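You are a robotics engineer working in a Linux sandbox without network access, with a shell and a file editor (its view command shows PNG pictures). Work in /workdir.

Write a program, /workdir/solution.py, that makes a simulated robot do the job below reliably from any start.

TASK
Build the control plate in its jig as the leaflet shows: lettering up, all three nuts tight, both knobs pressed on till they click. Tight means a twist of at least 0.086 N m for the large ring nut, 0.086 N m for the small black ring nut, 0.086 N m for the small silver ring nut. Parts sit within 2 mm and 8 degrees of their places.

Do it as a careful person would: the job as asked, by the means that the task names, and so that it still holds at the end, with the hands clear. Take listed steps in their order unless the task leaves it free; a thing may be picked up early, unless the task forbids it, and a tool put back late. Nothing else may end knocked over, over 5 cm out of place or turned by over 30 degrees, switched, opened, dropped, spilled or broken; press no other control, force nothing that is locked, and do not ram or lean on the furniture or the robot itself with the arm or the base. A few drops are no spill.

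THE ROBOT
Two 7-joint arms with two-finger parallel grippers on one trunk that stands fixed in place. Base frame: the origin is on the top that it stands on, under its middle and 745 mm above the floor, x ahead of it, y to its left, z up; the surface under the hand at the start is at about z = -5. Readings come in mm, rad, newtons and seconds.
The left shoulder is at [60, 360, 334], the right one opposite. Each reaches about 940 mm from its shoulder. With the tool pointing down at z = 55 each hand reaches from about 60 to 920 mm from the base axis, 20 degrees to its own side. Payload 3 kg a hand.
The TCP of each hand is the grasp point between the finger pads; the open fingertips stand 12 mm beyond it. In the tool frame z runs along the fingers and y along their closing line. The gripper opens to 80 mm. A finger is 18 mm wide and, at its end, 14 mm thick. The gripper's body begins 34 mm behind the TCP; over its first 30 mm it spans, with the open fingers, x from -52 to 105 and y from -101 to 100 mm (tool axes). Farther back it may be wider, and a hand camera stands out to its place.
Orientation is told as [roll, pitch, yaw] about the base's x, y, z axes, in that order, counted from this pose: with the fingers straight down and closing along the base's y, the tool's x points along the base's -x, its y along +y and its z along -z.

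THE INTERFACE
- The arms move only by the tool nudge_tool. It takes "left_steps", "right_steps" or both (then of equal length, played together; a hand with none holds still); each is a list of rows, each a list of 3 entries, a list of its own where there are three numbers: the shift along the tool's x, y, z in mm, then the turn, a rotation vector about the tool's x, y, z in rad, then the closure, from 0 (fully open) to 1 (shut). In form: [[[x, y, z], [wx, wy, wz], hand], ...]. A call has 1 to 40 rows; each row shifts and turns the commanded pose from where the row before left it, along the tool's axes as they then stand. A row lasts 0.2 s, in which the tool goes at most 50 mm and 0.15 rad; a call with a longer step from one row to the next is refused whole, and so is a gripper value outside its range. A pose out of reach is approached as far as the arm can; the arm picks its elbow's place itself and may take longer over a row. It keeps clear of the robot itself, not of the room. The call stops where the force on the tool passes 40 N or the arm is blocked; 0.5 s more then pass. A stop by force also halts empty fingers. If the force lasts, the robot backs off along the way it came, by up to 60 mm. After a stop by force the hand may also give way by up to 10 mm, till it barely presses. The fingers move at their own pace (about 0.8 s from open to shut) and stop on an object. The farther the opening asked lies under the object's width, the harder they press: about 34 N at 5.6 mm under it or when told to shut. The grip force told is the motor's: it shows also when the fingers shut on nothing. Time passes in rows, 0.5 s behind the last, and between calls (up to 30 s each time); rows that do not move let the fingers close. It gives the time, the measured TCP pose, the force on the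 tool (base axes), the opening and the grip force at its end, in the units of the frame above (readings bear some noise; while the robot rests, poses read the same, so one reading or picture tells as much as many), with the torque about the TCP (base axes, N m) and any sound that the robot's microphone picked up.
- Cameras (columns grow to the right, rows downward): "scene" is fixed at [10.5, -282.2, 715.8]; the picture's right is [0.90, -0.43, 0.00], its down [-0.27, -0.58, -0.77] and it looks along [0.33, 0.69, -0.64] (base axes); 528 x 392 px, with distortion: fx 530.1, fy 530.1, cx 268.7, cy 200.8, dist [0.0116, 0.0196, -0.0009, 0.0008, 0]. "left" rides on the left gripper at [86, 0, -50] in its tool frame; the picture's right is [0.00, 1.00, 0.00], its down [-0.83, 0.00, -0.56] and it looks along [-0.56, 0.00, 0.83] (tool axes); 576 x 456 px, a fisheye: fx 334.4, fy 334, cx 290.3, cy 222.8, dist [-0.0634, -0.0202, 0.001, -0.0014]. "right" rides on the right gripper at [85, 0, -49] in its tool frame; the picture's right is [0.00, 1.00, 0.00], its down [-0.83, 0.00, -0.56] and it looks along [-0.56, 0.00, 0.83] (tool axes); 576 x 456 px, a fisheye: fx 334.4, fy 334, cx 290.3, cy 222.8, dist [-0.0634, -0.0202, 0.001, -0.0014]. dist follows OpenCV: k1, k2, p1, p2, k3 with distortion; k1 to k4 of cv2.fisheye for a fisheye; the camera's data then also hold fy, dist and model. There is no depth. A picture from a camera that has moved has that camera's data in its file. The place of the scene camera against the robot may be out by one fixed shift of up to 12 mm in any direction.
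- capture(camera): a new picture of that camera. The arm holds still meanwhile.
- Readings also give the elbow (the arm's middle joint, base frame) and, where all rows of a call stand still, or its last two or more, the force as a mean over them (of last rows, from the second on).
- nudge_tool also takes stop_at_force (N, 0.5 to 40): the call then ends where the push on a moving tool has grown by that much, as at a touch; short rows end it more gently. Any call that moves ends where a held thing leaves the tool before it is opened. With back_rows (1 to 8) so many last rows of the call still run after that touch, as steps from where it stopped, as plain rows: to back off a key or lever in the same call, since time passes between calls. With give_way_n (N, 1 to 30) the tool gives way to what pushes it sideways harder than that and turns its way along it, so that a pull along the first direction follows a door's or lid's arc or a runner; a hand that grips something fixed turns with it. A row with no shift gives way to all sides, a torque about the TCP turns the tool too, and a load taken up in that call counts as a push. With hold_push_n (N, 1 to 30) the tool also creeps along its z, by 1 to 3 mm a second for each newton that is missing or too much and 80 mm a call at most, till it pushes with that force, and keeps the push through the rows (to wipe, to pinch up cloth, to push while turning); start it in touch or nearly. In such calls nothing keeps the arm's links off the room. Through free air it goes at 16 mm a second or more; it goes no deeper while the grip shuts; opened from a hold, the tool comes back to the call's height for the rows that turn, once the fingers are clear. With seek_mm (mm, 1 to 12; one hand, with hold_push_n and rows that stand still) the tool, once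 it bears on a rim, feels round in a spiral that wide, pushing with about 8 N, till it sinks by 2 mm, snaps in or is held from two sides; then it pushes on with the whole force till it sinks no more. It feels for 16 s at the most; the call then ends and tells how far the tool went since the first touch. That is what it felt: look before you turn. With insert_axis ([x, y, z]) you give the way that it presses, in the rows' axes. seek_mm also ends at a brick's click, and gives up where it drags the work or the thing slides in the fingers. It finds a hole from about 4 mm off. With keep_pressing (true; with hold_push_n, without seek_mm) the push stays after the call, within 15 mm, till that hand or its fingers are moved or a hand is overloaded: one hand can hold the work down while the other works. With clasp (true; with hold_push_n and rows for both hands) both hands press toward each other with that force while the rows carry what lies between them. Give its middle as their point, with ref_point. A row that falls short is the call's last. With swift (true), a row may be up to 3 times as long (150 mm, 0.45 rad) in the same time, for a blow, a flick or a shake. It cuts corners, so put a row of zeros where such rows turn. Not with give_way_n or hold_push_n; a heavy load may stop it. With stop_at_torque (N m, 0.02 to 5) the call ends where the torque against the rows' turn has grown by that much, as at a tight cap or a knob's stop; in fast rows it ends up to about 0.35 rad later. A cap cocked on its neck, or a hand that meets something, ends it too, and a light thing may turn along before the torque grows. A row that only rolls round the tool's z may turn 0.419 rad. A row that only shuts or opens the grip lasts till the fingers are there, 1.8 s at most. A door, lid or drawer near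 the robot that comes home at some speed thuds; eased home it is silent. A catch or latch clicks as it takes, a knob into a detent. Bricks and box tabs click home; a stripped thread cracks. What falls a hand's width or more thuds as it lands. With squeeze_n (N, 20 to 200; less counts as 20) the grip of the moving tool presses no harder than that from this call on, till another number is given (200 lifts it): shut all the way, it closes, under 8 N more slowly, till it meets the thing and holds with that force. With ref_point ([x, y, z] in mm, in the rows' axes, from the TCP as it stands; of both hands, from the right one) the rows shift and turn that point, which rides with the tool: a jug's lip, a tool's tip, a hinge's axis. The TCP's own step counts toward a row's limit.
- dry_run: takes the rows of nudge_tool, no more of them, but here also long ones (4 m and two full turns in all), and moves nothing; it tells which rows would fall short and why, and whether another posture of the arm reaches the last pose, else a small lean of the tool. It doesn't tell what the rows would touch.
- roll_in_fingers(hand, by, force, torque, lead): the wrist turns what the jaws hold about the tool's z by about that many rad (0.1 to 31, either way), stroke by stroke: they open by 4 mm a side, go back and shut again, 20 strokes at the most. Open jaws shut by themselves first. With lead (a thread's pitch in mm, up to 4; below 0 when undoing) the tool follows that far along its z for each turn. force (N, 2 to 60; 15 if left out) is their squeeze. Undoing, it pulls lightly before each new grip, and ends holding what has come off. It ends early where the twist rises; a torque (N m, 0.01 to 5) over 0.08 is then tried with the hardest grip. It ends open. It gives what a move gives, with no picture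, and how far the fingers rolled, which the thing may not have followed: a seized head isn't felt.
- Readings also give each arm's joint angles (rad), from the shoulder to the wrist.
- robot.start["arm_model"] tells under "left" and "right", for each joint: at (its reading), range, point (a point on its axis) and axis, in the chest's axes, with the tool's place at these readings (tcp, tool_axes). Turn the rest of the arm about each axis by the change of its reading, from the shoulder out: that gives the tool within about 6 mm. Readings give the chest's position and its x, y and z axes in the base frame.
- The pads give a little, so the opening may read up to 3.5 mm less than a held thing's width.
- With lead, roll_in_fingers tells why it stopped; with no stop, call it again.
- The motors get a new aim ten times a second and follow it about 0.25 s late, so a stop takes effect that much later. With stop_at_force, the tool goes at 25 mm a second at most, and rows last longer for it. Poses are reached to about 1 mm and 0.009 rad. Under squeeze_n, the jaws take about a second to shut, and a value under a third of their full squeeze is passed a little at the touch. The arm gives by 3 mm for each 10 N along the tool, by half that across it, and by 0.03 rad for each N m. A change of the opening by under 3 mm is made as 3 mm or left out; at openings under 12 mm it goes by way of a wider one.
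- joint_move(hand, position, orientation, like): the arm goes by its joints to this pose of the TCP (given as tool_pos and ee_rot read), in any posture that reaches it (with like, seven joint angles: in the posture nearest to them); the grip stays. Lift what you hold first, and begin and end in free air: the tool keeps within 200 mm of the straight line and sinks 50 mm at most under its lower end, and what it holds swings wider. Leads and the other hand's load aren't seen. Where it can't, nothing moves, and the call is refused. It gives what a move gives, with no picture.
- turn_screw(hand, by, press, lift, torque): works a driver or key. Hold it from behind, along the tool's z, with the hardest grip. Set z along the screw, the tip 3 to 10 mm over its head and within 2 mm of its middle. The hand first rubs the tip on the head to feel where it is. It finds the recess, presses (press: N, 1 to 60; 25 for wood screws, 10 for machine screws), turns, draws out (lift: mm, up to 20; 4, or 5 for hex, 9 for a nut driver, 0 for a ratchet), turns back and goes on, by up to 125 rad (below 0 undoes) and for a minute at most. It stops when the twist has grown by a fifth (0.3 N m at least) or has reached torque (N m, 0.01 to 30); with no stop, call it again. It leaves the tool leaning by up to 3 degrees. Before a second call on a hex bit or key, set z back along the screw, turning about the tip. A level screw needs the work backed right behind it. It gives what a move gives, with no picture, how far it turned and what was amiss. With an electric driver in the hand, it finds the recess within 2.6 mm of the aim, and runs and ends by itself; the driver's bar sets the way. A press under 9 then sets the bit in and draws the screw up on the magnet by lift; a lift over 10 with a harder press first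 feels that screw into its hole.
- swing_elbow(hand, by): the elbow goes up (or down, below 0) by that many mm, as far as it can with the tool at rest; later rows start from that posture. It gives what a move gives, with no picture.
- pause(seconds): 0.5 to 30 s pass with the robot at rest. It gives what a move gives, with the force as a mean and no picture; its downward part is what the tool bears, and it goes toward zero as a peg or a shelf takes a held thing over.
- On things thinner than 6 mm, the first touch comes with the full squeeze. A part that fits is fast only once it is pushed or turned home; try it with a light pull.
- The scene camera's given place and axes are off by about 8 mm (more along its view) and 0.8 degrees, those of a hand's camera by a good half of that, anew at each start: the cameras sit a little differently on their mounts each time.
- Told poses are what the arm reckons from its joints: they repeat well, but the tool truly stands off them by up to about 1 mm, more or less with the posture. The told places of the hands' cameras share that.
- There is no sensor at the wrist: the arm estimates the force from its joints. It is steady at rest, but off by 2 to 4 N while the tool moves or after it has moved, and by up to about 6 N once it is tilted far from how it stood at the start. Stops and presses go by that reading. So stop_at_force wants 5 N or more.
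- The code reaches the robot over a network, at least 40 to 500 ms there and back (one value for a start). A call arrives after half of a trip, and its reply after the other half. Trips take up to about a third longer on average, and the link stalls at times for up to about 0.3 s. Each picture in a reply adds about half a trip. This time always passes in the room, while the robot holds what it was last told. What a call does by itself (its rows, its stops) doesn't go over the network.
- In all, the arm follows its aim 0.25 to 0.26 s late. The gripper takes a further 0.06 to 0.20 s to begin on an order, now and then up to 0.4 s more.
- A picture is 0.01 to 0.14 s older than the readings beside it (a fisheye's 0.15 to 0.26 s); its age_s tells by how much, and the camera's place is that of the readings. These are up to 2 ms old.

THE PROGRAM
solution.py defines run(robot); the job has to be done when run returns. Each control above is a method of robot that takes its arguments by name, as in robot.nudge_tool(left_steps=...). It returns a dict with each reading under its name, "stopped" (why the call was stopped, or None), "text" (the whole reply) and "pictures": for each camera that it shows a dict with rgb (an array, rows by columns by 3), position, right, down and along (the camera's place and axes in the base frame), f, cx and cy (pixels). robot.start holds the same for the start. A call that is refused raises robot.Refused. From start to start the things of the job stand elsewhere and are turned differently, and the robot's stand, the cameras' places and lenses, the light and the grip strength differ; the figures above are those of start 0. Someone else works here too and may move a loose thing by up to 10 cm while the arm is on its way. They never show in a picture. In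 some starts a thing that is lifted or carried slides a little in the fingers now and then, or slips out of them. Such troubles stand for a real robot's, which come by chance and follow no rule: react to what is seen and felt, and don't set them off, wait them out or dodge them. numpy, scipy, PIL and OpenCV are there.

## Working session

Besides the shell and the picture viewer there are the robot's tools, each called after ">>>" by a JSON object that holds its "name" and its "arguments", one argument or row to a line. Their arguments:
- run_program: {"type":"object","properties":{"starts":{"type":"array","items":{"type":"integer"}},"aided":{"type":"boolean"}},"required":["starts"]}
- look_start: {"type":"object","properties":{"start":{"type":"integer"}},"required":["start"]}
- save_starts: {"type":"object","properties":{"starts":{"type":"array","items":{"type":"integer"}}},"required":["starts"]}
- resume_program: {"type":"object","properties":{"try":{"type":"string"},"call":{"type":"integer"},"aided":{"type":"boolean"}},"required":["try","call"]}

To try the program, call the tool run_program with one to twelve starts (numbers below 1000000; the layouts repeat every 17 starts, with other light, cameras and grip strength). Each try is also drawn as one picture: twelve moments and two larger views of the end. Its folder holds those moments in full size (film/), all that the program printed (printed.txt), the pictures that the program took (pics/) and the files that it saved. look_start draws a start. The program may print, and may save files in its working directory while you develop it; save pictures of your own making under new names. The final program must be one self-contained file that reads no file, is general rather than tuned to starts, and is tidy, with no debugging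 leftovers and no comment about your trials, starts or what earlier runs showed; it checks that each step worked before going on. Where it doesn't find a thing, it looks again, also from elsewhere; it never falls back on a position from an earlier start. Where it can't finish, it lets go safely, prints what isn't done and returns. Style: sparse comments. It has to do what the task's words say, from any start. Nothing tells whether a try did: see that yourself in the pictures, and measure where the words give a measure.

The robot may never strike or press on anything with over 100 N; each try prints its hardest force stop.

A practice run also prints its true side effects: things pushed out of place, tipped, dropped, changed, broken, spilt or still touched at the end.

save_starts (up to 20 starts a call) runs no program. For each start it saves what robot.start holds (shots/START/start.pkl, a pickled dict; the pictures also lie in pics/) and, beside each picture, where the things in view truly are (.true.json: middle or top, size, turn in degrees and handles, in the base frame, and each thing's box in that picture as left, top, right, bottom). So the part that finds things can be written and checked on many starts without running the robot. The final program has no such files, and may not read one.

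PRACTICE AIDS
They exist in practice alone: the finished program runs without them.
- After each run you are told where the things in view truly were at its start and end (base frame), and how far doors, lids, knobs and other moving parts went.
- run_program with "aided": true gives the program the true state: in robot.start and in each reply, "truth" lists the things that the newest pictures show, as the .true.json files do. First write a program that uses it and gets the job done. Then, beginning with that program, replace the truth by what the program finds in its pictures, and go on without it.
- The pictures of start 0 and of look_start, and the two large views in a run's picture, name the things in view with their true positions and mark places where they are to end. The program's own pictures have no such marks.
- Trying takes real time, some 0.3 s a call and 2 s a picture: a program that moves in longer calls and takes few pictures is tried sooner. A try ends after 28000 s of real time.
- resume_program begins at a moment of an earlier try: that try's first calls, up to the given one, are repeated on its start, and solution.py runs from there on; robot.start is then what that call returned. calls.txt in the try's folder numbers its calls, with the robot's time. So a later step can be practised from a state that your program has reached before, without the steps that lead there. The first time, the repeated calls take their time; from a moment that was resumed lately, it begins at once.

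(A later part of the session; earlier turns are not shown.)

View /workdir/tmp/m058.png

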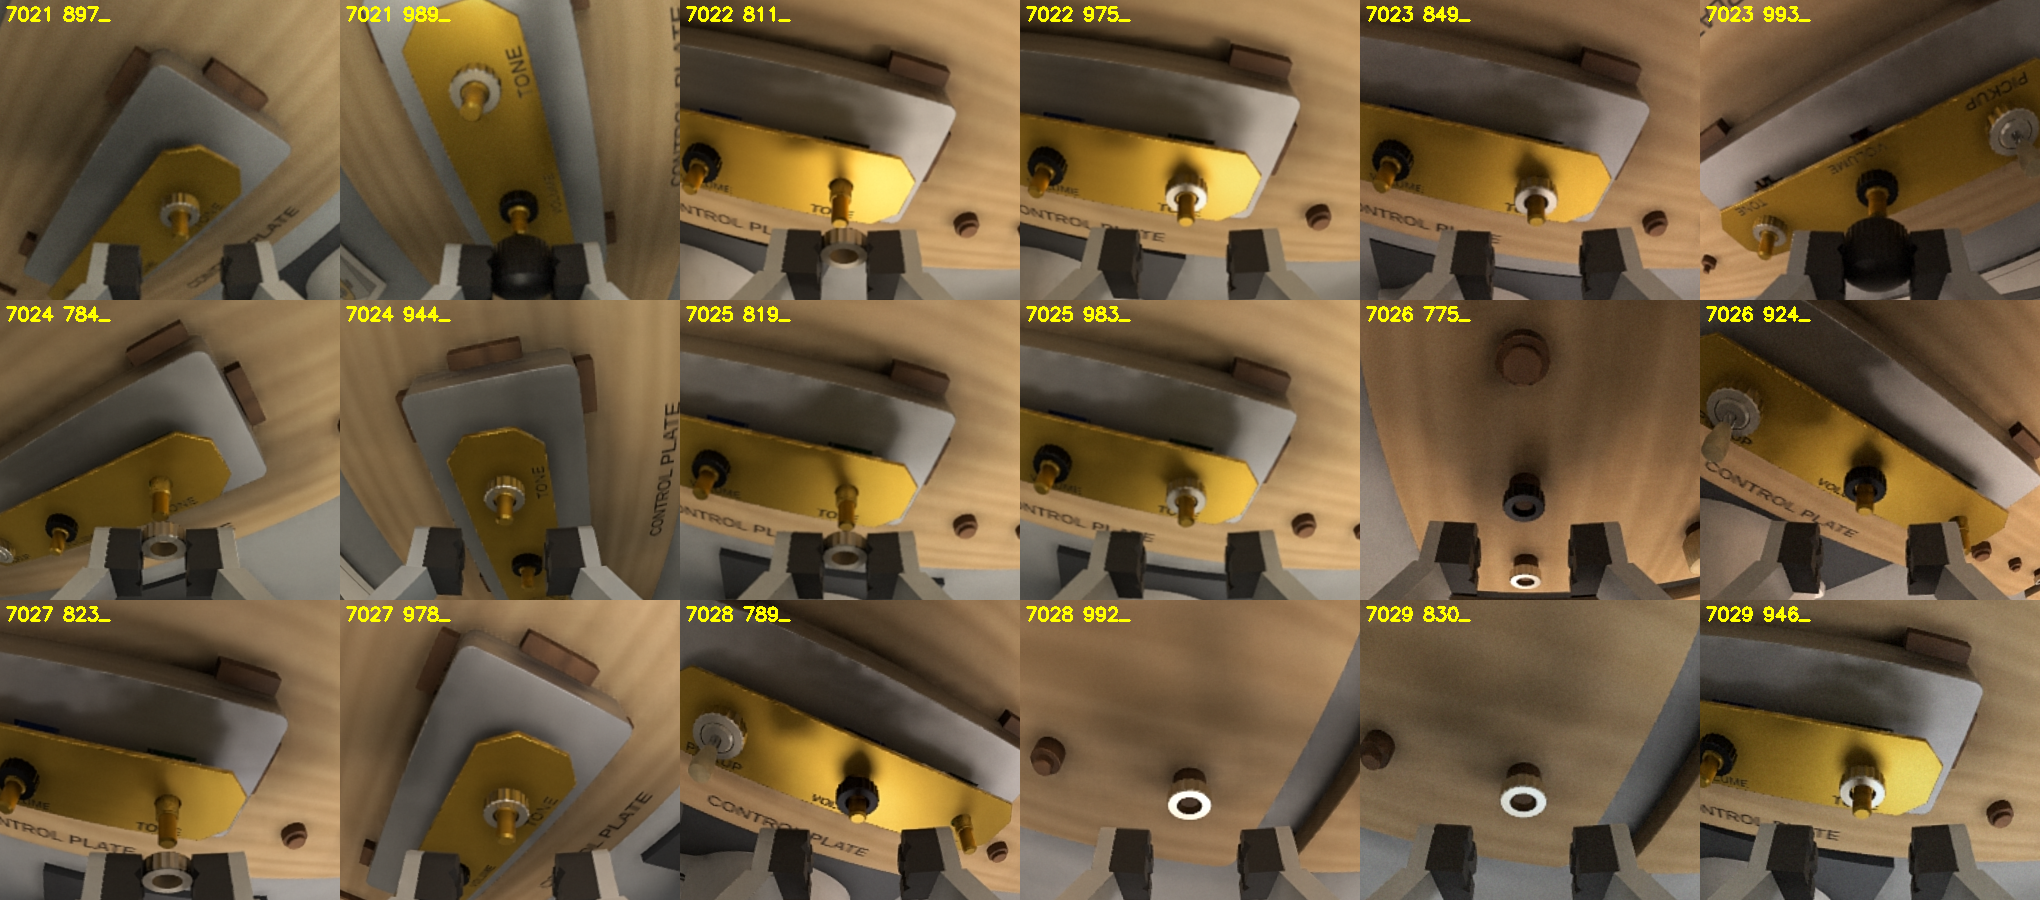

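>>> {"name": "run_program", "arguments": {
  "starts": [7030,7031,7032,7033,7034,7035,7036,7037]
}}

```text
start 7030: the program ran to its end; ended at 2123 s after 1053 calls; force stops 0; side effects: none; picture: runs/059_start7030/film.png
truly, at the start (base frame, mm): toggle switch middle [245.0, 511.0, 38.0], turned -91.0 degrees; blue volume pot middle [195.0, 398.0, 34.0], turned -172.0 degrees; green tone pot middle [373.0, 146.0, 34.0], turned 175.0 degrees; brass control plate middle [344.0, 462.0, 20.0], turned -91.0 degrees; large ring nut middle [242.0, 125.0, 22.0], turned -91.0 degrees; small black ring nut middle [241.0, 73.0, 22.0], turned -91.0 degrees; black dome knob middle [327.0, 94.0, 28.0], turned -91.0 degrees; small silver ring nut middle [240.0, 22.0, 22.0], turned -91.0 degrees; cream dome knob middle [326.0, 38.0, 28.0], turned -91.0 degrees; control plate leaflet middle [547.0, 164.0, 130.0], turned -105.0 degrees; black bobbin middle [318.0, -96.0, 17.0], turned -91.0 degrees; alloy jig middle [290.0, 265.0, 21.0], turned -91.0 degrees; control plate work board middle [290.0, 265.0, 12.0], turned -91.0 degrees; cream bobbin middle [248.0, -95.0, 17.0], turned -91.0 degrees; bar magnet middle [333.0, -196.0, 20.0], turned -91.0 degrees; steel keeper bar middle [276.0, -195.0, 20.0], turned -91.0 degrees
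truly, at the end (base frame, mm): toggle switch middle [292.0, 316.0, 48.0], turned -94.0 degrees; green tone pot middle [287.0, 213.0, 44.0], turned -94.0 degrees; brass control plate middle [291.0, 264.0, 48.0], turned -91.0 degrees; large ring nut middle [292.0, 316.0, 52.0], turned -102.0 degrees; small black ring nut middle [291.0, 264.0, 52.0], turned -106.0 degrees; black dome knob middle [291.0, 264.0, 65.0], turned -91.0 degrees; small silver ring nut middle [290.0, 212.0, 52.0], turned -107.0 degrees; cream dome knob middle [290.0, 212.0, 65.0], turned -91.0 degrees; control plate leaflet middle [547.0, 164.0, 130.0], turned -105.0 degrees; alloy jig middle [291.0, 264.0, 21.0], turned -91.0 degrees; double-coil pickup leaflet middle [532.0, -331.0, 130.0], turned -91.0 degrees; control plate work board middle [290.0, 264.0, 12.0], turned -91.0 degrees; pickup base plate middle [278.0, -325.0, 36.0], turned -91.0 degrees

start 7031: the program ran to its end; ended at 2111 s after 1022 calls; force stops 0; side effects: none; picture: runs/059_start7031/film.png
truly, at the start (base frame, mm): toggle switch middle [260.0, 677.0, 37.0], turned -90.0 degrees; blue volume pot middle [211.0, 432.0, 33.0], turned -56.0 degrees; green tone pot middle [305.0, 597.0, 33.0], turned -153.0 degrees; brass control plate middle [360.0, 630.0, 19.0], turned -90.0 degrees; large ring nut middle [263.0, 292.0, 21.0], turned -90.0 degrees; small black ring nut middle [263.0, 240.0, 21.0], turned -90.0 degrees; black dome knob middle [348.0, 261.0, 27.0], turned -90.0 degrees; small silver ring nut middle [263.0, 188.0, 21.0], turned -90.0 degrees; cream dome knob middle [348.0, 205.0, 27.0], turned -90.0 degrees; double-coil pickup leaflet middle [559.0, -160.0, 130.0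], turned -90.0 degrees; control plate leaflet middle [550.0, 434.0, 130.0], turned -95.0 degrees; alloy jig middle [309.0, 432.0, 20.0], turned -90.0 degrees; control plate work board middle [309.0, 432.0, 11.0], turned -90.0 degrees; bar magnet middle [358.0, -29.0, 20.0], turned -90.0 degrees; black bobbin middle [342.0, 71.0, 17.0], turned -90.0 degrees; steel keeper bar middle [301.0, -28.0, 20.0], turned -90.0 degrees
truly, at the end (base frame, mm): toggle switch middle [309.0, 484.0, 47.0], turned -93.0 degrees; brass control plate middle [309.0, 432.0, 47.0], turned -90.0 degrees; large ring nut middle [309.0, 484.0, 51.0], turned -103.0 degrees; small black ring nut middle [309.0, 432.0, 51.0], turned -114.0 degrees; black dome knob middle [309.0, 432.0, 64.0], turned -91.0 degrees; small silver ring nut middle [308.0, 380.0, 51.0], turned -103.0 degrees; cream dome knob middle [308.0, 380.0, 64.0], turned -90.0 degrees; control plate leaflet middle [550.0, 434.0, 130.0], turned -95.0 degrees; alloy jig middle [309.0, 432.0, 20.0], turned -91.0 degrees; control plate work board middle [309.0, 432.0, 11.0], turned -90.0 degrees; double-coil pickup leaflet middle [559.0, -160.0, 130.0], turned -90.0 degrees; black bobbin middle [342.0, 71.0, 17.0], turned -90.0 degrees; cream bobbin middle [272.0, 72.0, 17.0], turned -90.0 degrees

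start 7032: the program ran to its end; ended at 2030 s after 1072 calls; force stops 0; side effects: none; picture: runs/059_start7032/film.png
truly, at the start (base frame, mm): toggle switch middle [249.0, 462.0, 40.0], turned -91.0 degrees; blue volume pot middle [393.0, 278.0, 36.0], turned -58.0 degrees; green tone pot middle [416.0, 411.0, 22.0], turned 119.0 degrees; brass control plate middle [348.0, 414.0, 22.0], turned -91.0 degrees; large ring nut middle [249.0, 77.0, 24.0], turned -91.0 degrees; small black ring nut middle [248.0, 25.0, 24.0], turned -91.0 degrees; black dome knob middle [334.0, 46.0, 30.0], turned -91.0 degrees; small silver ring nut middle [248.0, -27.0, 24.0], turned -91.0 degrees; cream dome knob middle [333.0, -10.0, 30.0], turned -91.0 degrees; control plate leaflet middle [571.0, 151.0, 132.0], turned -83.0 degrees; alloy jig middle [296.0, 216.0, 23.0], turned -91.0 degrees; control plate work board middle [296.0, 216.0, 14.0], turned -91.0 degrees; black bobbin middle [326.0, -144.0, 19.0], turned -91.0 degrees
truly, at the end (base frame, mm): toggle switch middle [297.0, 268.0, 50.0], turned -94.0 degrees; green tone pot middle [292.0, 164.0, 46.0], turned -93.0 degrees; brass control plate middle [296.0, 216.0, 50.0], turned -91.0 degrees; large ring nut middle [297.0, 268.0, 54.0], turned -108.0 degrees; small black ring nut middle [296.0, 216.0, 54.0], turned -105.0 degrees; black dome knob middle [296.0, 216.0, 67.0], turned -91.0 degrees; small silver ring nut middle [295.0, 164.0, 54.0], turned -125.0 degrees; cream dome knob middle [295.0, 164.0, 67.0], turned -95.0 degrees; double-coil pickup leaflet middle [542.0, -377.0, 132.0], turned -91.0 degrees; alloy jig middle [296.0, 216.0, 23.0], turned -91.0 degrees; control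 plate leaflet middle [571.0, 151.0, 132.0], turned -83.0 degrees; control plate work board middle [296.0, 216.0, 14.0], turned -91.0 degrees; pickup base plate middle [288.0, -374.0, 38.0], turned -91.0 degrees; bar magnet middle [342.0, -245.0, 22.0], turned -91.0 degrees
Trying again: a part slipped in the fingers.
Trying again: the toggle switch did not stay where it was put.

start 7033: the program ran to its end; ended at 1684 s after 1047 calls; force stops 0; side effects: none; picture: runs/059_start7033/film.png
truly, at the start (base frame, mm): toggle switch middle [253.0, 654.0, 33.0], turned -91.0 degrees; blue volume pot middle [397.0, 338.0, 29.0], turned 88.0 degrees; green tone pot middle [307.0, 287.0, 29.0], turned 3.0 degrees; brass control plate middle [352.0, 606.0, 15.0], turned -91.0 degrees; large ring nut middle [252.0, 268.0, 17.0], turned -91.0 degrees; small black ring nut middle [251.0, 216.0, 17.0], turned -91.0 degrees; black dome knob middle [337.0, 237.0, 23.0], turned -91.0 degrees; small silver ring nut middle [251.0, 164.0, 17.0], turned -91.0 degrees; cream dome knob middle [336.0, 181.0, 23.0], turned -91.0 degrees; double-coil pickup leaflet middle [544.0, -186.0, 125.0], turned -91.0 degrees; control plate leaflet middle [548.0, 299.0, 125.0], turned -91.0 degrees; alloy jig middle [299.0, 408.0, 16.0], turned -91.0 degrees; control plate work board middle [299.0, 408.0, 7.0], turned -91.0 degrees; bar magnet middle [344.0, -53.0, 15.0], turned -91.0 degrees; black bobbin middle [329.0, 47.0, 12.0], turned -91.0 degrees; steel keeper bar middle [287.0, -52.0, 15.0], turned -91.0 degrees
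truly, at the end (base frame, mm): toggle switch middle [300.0, 459.0, 43.0], turned -94.0 degrees; brass control plate middle [299.0, 407.0, 43.0], turned -91.0 degrees; large ring nut middle [300.0, 459.0, 47.0], turned -103.0 degrees; small black ring nut middle [299.0, 407.0, 47.0], turned -103.0 degrees; black dome knob middle [299.0, 407.0, 60.0], turned -91.0 degrees; small silver ring nut middle [298.0, 355.0, 47.0], turned -102.0 degrees; cream dome knob middle [298.0, 355.0, 60.0], turned -87.0 degrees; control plate leaflet middle [548.0, 299.0, 125.0], turned -91.0 degrees; alloy jig middle [299.0, 407.0, 16.0], turned -91.0 degrees; control plate work board middle [299.0, 408.0, 7.0], turned -91.0 degrees; double-coil pickup leaflet middle [544.0, -186.0, 125.0], turned -91.0 degrees; black bobbin middle [329.0, 47.0, 12.0], turned -91.0 degrees
Trying again: a straight move was stopped.

start 7034: the program ran to its end; ended at 1773 s after 1135 calls; force stops 0; side effects: none; picture: runs/059_start7034/film.png
truly, at the start (base frame, mm): toggle switch middle [243.0, 502.0, 38.0], turned -87.0 degrees; blue volume pot middle [246.0, 207.0, 34.0], turned 78.0 degrees; green tone pot middle [171.0, 280.0, 20.0], turned -177.0 degrees; brass control plate middle [345.0, 461.0, 20.0], turned -87.0 degrees; large ring nut middle [266.0, 118.0, 22.0], turned -87.0 degrees; small black ring nut middle [269.0, 66.0, 22.0], turned -87.0 degrees; black dome knob middle [353.0, 92.0, 28.0], turned -87.0 degrees; small silver ring nut middle [271.0, 14.0, 22.0], turned -87.0 degrees; cream dome knob middle [355.0, 36.0, 28.0], turned -87.0 degrees; control plate leaflet middle [548.0, 262.0, 131.0], turned -90.0 degrees; alloy jig middle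 [304.0, 260.0, 21.0], turned -87.0 degrees; control plate work board middle [304.0, 260.0, 12.0], turned -87.0 degrees; black bobbin middle [357.0, -98.0, 18.0], turned -87.0 degrees; cream bobbin middle [287.0, -101.0, 18.0], turned -87.0 degrees; bar magnet middle [379.0, -197.0, 21.0], turned -87.0 degrees
truly, at the end (base frame, mm): toggle switch middle [302.0, 311.0, 48.0], turned -89.0 degrees; blue volume pot middle [302.0, 259.0, 44.0], turned -88.0 degrees; green tone pot middle [305.0, 207.0, 44.0], turned -89.0 degrees; brass control plate middle [305.0, 259.0, 48.0], turned -87.0 degrees; large ring nut middle [302.0, 311.0, 52.0], turned -119.0 degrees; small black ring nut middle [305.0, 259.0, 52.0], turned -96.0 degrees; black dome knob middle [305.0, 259.0, 65.0], turned -86.0 degrees; small silver ring nut middle [308.0, 207.0, 52.0], turned -95.0 degrees; cream dome knob middle [308.0, 207.0, 65.0], turned -86.0 degrees; control plate leaflet middle [548.0, 262.0, 131.0], turned -90.0 degrees; alloy jig middle [305.0, 259.0, 21.0], turned -87.0 degrees; control plate work board middle [305.0, 260.0, 12.0], turned -87.0 degrees; double-coil pickup leaflet middle [586.0, -317.0, 131.0], turned -87.0 degrees; pickup base plate middle [333.0, -329.0, 36.0], turned -87.0 degrees; humbucker work board middle [333.0, -329.0, 13.0], turned -87.0 degrees; mounting ring middle [298.0, -473.0, 21.0], turned -87.0 degrees
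Trying again: a part slipped in the fingers.

start 7035: the program ran to its end; ended at 1954 s after 1179 calls; force stops 0; side effects: none; picture: runs/059_start7035/film.png
truly, at the start (base frame, mm): toggle switch middle [223.0, 553.0, 35.0], turned -90.0 degrees; blue volume pot middle [402.0, 499.0, 17.0], turned 123.0 degrees; green tone pot middle [364.0, 145.0, 31.0], turned 97.0 degrees; brass control plate middle [323.0, 507.0, 17.0], turned -90.0 degrees; large ring nut middle [225.0, 168.0, 19.0], turned -90.0 degrees; small black ring nut middle [225.0, 116.0, 19.0], turned -90.0 degrees; black dome knob middle [310.0, 138.0, 25.0], turned -90.0 degrees; small silver ring nut middle [225.0, 64.0, 19.0], turned -90.0 degrees; cream dome knob middle [310.0, 82.0, 25.0], turned -90.0 degrees; double-coil pickup leaflet middle [521.0, -284.0, 128.0], turned -90.0 degrees; control plate leaflet middle [570.0, 294.0, 128.0], turned -94.0 degrees; alloy jig middle [271.0, 308.0, 18.0], turned -90.0 degrees; black bobbin middle [304.0, -52.0, 15.0], turned -90.0 degrees; control plate work board middle [271.0, 308.0, 9.0], turned -90.0 degrees; bar magnet middle [320.0, -152.0, 18.0], turned -90.0 degrees; cream bobbin middle [234.0, -52.0, 15.0], turned -90.0 degrees
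truly, at the end (base frame, mm): toggle switch middle [272.0, 359.0, 45.0], turned -90.0 degrees; green tone pot middle [269.0, 255.0, 41.0], turned -93.0 degrees; brass control plate middle [272.0, 307.0, 45.0], turned -90.0 degrees; large ring nut middle [272.0, 359.0, 49.0], turned 46.0 degrees; small black ring nut middle [272.0, 307.0, 49.0], turned -105.0 degrees; black dome knob middle [272.0, 307.0, 62.0], turned -91.0 degrees; small silver ring nut middle [272.0, 255.0, 49.0], turned -97.0 degrees; cream dome knob middle [272.0, 255.0, 62.0], turned -91.0 degrees; control plate leaflet middle [570.0, 294.0, 128.0], turned -94.0 degrees; alloy jig middle [272.0, 307.0, 18.0], turned -90.0 degrees; double-coil pickup leaflet middle [521.0, -284.0, 128.0], turned -90.0 degrees; control plate work board middle [272.0, 308.0, 9.0], turned -90.0 degrees
Trying again: a part slipped in the fingers.
Trying again: a part slipped in the fingers.

start 7036: the program ran to its end; ended at 1793 s after 1016 calls; force stops 0; side effects: none; picture: runs/059_start7036/film.png
truly, at the start (base frame, mm): toggle switch middle [267.0, 666.0, 34.0], turned -90.0 degrees; blue volume pot middle [245.0, 464.0, 30.0], turned 52.0 degrees; green tone pot middle [448.0, 477.0, 16.0], turned 10.0 degrees; brass control plate middle [367.0, 620.0, 16.0], turned -90.0 degrees; large ring nut middle [270.0, 281.0, 18.0], turned -90.0 degrees; small black ring nut middle [269.0, 229.0, 18.0], turned -90.0 degrees; black dome knob middle [354.0, 251.0, 24.0], turned -90.0 degrees; small silver ring nut middle [269.0, 177.0, 18.0], turned -90.0 degrees; cream dome knob middle [354.0, 195.0, 24.0], turned -90.0 degrees; double-coil pickup leaflet middle [565.0,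 -171.0, 127.0], turned -90.0 degrees; control plate leaflet middle [589.0, 476.0, 127.0], turned -91.0 degrees; bar magnet middle [364.0, -39.0, 17.0], turned -90.0 degrees; black bobbin middle [348.0, 61.0, 14.0], turned -90.0 degrees; alloy jig middle [316.0, 421.0, 18.0], turned -90.0 degrees; steel keeper bar middle [307.0, -39.0, 17.0], turned -90.0 degrees; control plate work board middle [316.0, 421.0, 8.0], turned -90.0 degrees
truly, at the end (base frame, mm): toggle switch middle [316.0, 473.0, 44.0], turned -93.0 degrees; brass control plate middle [316.0, 421.0, 44.0], turned -90.0 degrees; large ring nut middle [316.0, 473.0, 48.0], turned -112.0 degrees; small black ring nut middle [316.0, 421.0, 48.0], turned -108.0 degrees; black dome knob middle [316.0, 421.0, 61.0], turned -91.0 degrees; small silver ring nut middle [315.0, 370.0, 48.0], turned -99.0 degrees; cream dome knob middle [315.0, 370.0, 61.0], turned -91.0 degrees; alloy jig middle [316.0, 421.0, 18.0], turned -91.0 degrees; control plate leaflet middle [589.0, 476.0, 127.0], turned -91.0 degrees; control plate work board middle [316.0, 421.0, 8.0], turned -90.0 degrees; double-coil pickup leaflet middle [565.0, -171.0, 127.0], turned -90.0 degrees; black bobbin middle [348.0, 61.0, 14.0], turned -90.0 degrees; cream bobbin middle [278.0, 61.0, 14.0], turned -90.0 degrees

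start 7037: the program ran to its end; ended at 1728 s after 1029 calls; force stops 0; side effects: none; picture: runs/059_start7037/film.png
truly, at the start (base frame, mm): toggle switch middle [313.0, 456.0, 37.0], turned -96.0 degrees; blue volume pot middle [275.0, 339.0, 33.0], turned -167.0 degrees; green tone pot middle [197.0, 288.0, 19.0], turned -63.0 degrees; brass control plate middle [408.0, 400.0, 19.0], turned -96.0 degrees; large ring nut middle [276.0, 73.0, 21.0], turned -96.0 degrees; small black ring nut middle [271.0, 21.0, 21.0], turned -96.0 degrees; black dome knob middle [358.0, 34.0, 27.0], turned -96.0 degrees; small silver ring nut middle [265.0, -30.0, 21.0], turned -96.0 degrees; cream dome knob middle [351.0, -22.0, 27.0], turned -96.0 degrees; control plate leaflet middle [596.0, 247.0, 130.0], turned -99.0 degrees; alloy jig middle [336.0, 207.0, 20.0], turned -96.0 degrees; control plate work board middle [336.0, 207.0, 11.0], turned -96.0 degrees; black bobbin middle [332.0, -154.0, 17.0], turned -96.0 degrees
truly, at the end (base frame, mm): toggle switch middle [343.0, 258.0, 47.0], turned -100.0 degrees; green tone pot middle [328.0, 156.0, 43.0], turned -99.0 degrees; brass control plate middle [337.0, 207.0, 47.0], turned -97.0 degrees; large ring nut middle [343.0, 258.0, 51.0], turned -108.0 degrees; small black ring nut middle [337.0, 207.0, 51.0], turned -107.0 degrees; black dome knob middle [337.0, 207.0, 64.0], turned -97.0 degrees; small silver ring nut middle [331.0, 155.0, 51.0], turned -106.0 degrees; cream dome knob middle [331.0, 155.0, 64.0], turned -96.0 degrees; control plate leaflet middle [596.0, 247.0, 130.0], turned -99.0 degrees; double-coil pickup leaflet middle [524.0, -407.0, 130.0], turned -96.0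 degrees; alloy jig middle [337.0, 207.0, 20.0], turned -96.0 degrees; control plate work board middle [336.0, 207.0, 11.0], turned -96.0 degrees; bar magnet middle [338.0, -256.0, 20.0], turned -96.0 degrees; pickup base plate middle [272.0, -379.0, 35.0], turned -96.0 degrees
```

```bash
cd /workdir; cmp solution.py runs/059_start7037/solution.py && cmp solution.py runs/058_start7021/solution.py && echo same; grep -n "open(\|pickle\|truth\|imwrite" solution.py; grep -n "#" solution.py | cut -c1-170; for d in runs/058_* runs/059_*; do echo "$d: $(cat $d/printed.txt | tr '\n' '|')"; done
python3 - <<'E'
import glob, cv2, numpy as np, os
tiles=[]
for d in sorted(glob.glob('runs/058_*')+glob.glob('runs/059_*')):
    p=max(glob.glob(d+'/pics/*left.png'),key=lambda p:int(os.path.basename(p).split('_')[0]))
    im=cv2.imread(p)[70:400,90:490].copy()
    cv2.putText(im,d[-4:],(5,20),0,0.6,(0,255,255),2)
    tiles.append(im)
tiles+= [np.zeros_like(tiles[0])]*(-len(tiles)%5)
cv2.imwrite('tmp/m059.png',np.vstack([np.hstack(tiles[i:i+5]) for i in range(0,len(tiles),5)]))
E
```

```text
same
33:# ---------------------------------------------------------------- geometry
106:# ---------------------------------------------------------------- the arm's shape and postures
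113:# Balls that cover the links: link, centre in the link's frame, radius.
124:# Straight moves may come a little nearer to the robot itself than joint moves.
225:# The gripper's underside, sampled so closely that no shaft fits between the points.
344:# ---------------------------------------------------------------- moving
407:            # With a load the robot refuses ways that tilt the tool much, but takes them in halves.
563:# ---------------------------------------------------------------- shapes
565:# For each colour, a direction in RGB in which it stands out from its surroundings.
644:# ---------------------------------------------------------------- seeing
740:# ---------------------------------------------------------------- the parts
956:# ---------------------------------------------------------------- the kit
958:# A place to grip a part: its middle, the width there, the hand's yaws, how low the fingers may reach, and a cost.
1030:# ---------------------------------------------------------------- planning
1032:# tool is the hand's pose in the part's frame, and clear its pose when drawn back from the part.
1106:        # Held at a steep lean, a part shows end-on and cannot be measured well enough for its seat.
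1176:        # A nut or knob falls onto its base from a lean, so it need not be righted all the way.
1177:        # The leaning fingertips reach a little lower than a nut.
1186:# ---------------------------------------------------------------- the workplace
1369:            # Long edges alone do not tell where the jig is along its length.
1391:# ---------------------------------------------------------------- the job
1410:        # A picture with nothing in it to fit ends in one of the last two.
1628:            # Each short leg takes out some of the arm's sideways error.
1766:                # Once the nut is down and no stop comes, the fingers slip: less twist is asked.
1854:        # Fingers that stand round something else, such as a shaft, may be holding that: they only open.
runs/058_start7021: 
runs/058_start7022: 
runs/058_start7023: 
runs/058_start7024: 
runs/058_start7025: Trying again: a part slipped in the fingers.|
runs/058_start7026: Trying again: the fingers met something beside the green pot.|
runs/058_start7027: 
runs/058_start7028: Trying again: a straight move is out of reach.|Trying again: the large nut is not where it was.|
runs/058_start7029: Trying again: a straight move is out of reach.|
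runs/059_start7030: 
runs/059_start7031: 
runs/059_start7032: Trying again: a part slipped in the fingers.|Trying again: the toggle switch did not stay where it was put.|
runs/059_start7033: Trying again: a straight move was stopped.|
runs/059_start7034: Trying again: a part slipped in the fingers.|
runs/059_start7035: Trying again: a part slipped in the fingers.|Trying again: a part slipped in the fingers.|
runs/059_start7036: 
runs/059_start7037: 
```

View /workdir/runs/059_start7032/film.png

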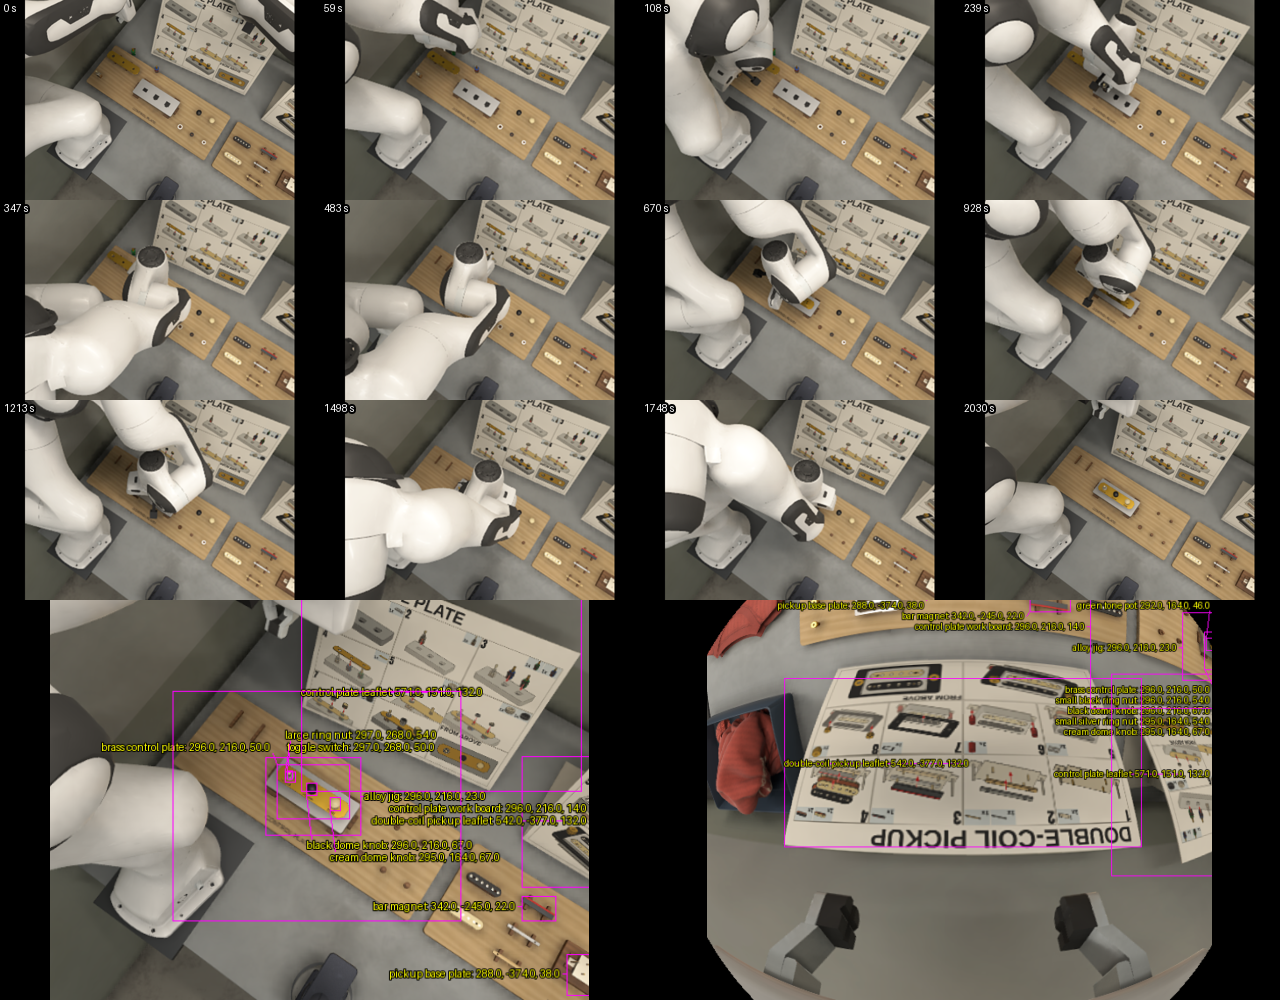

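View /workdir/tmp/m059.png

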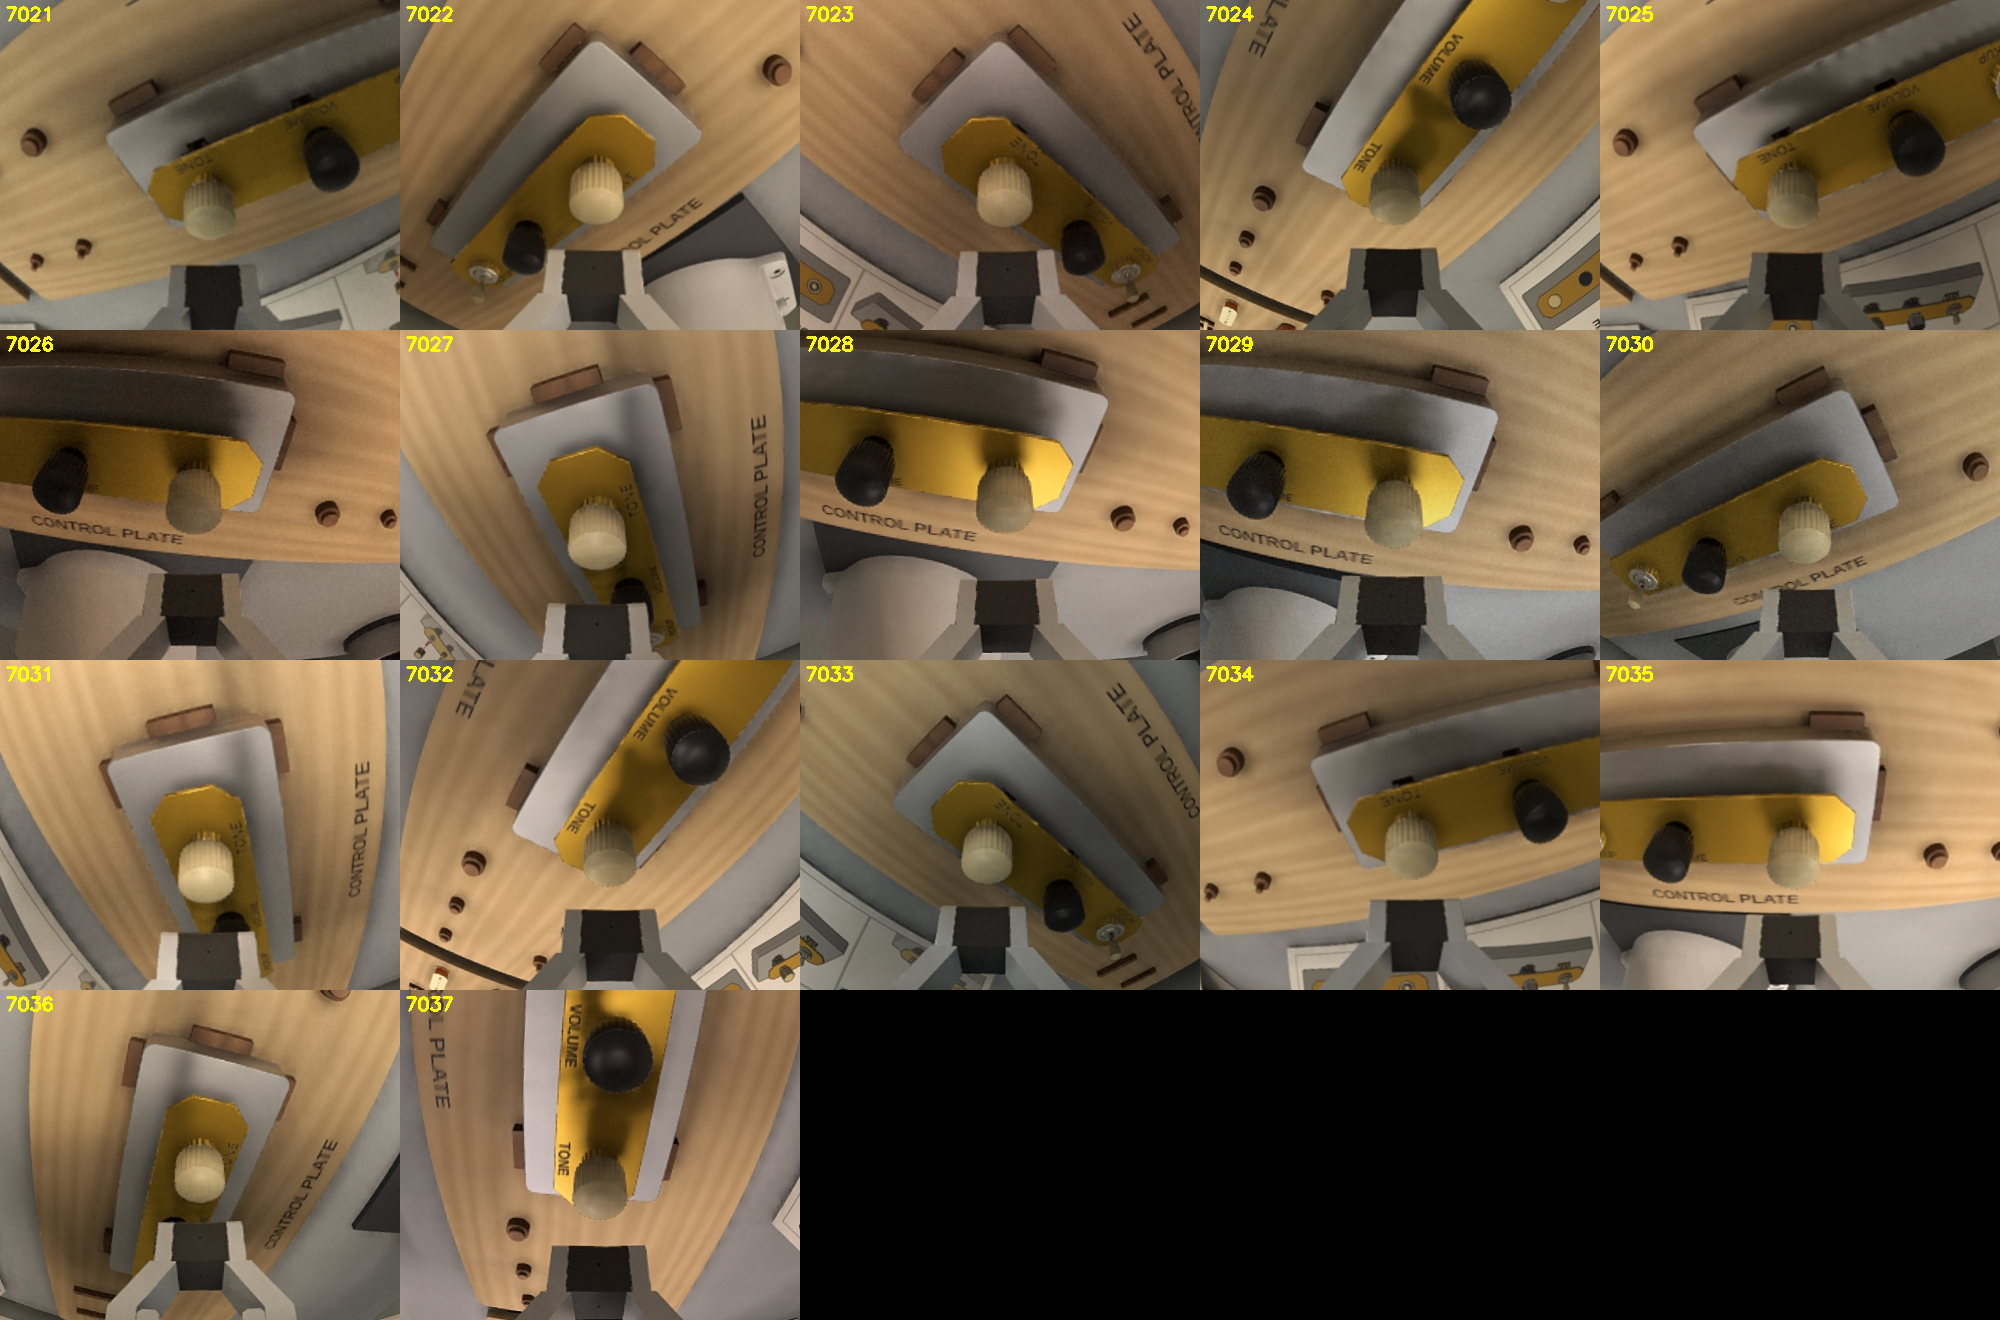

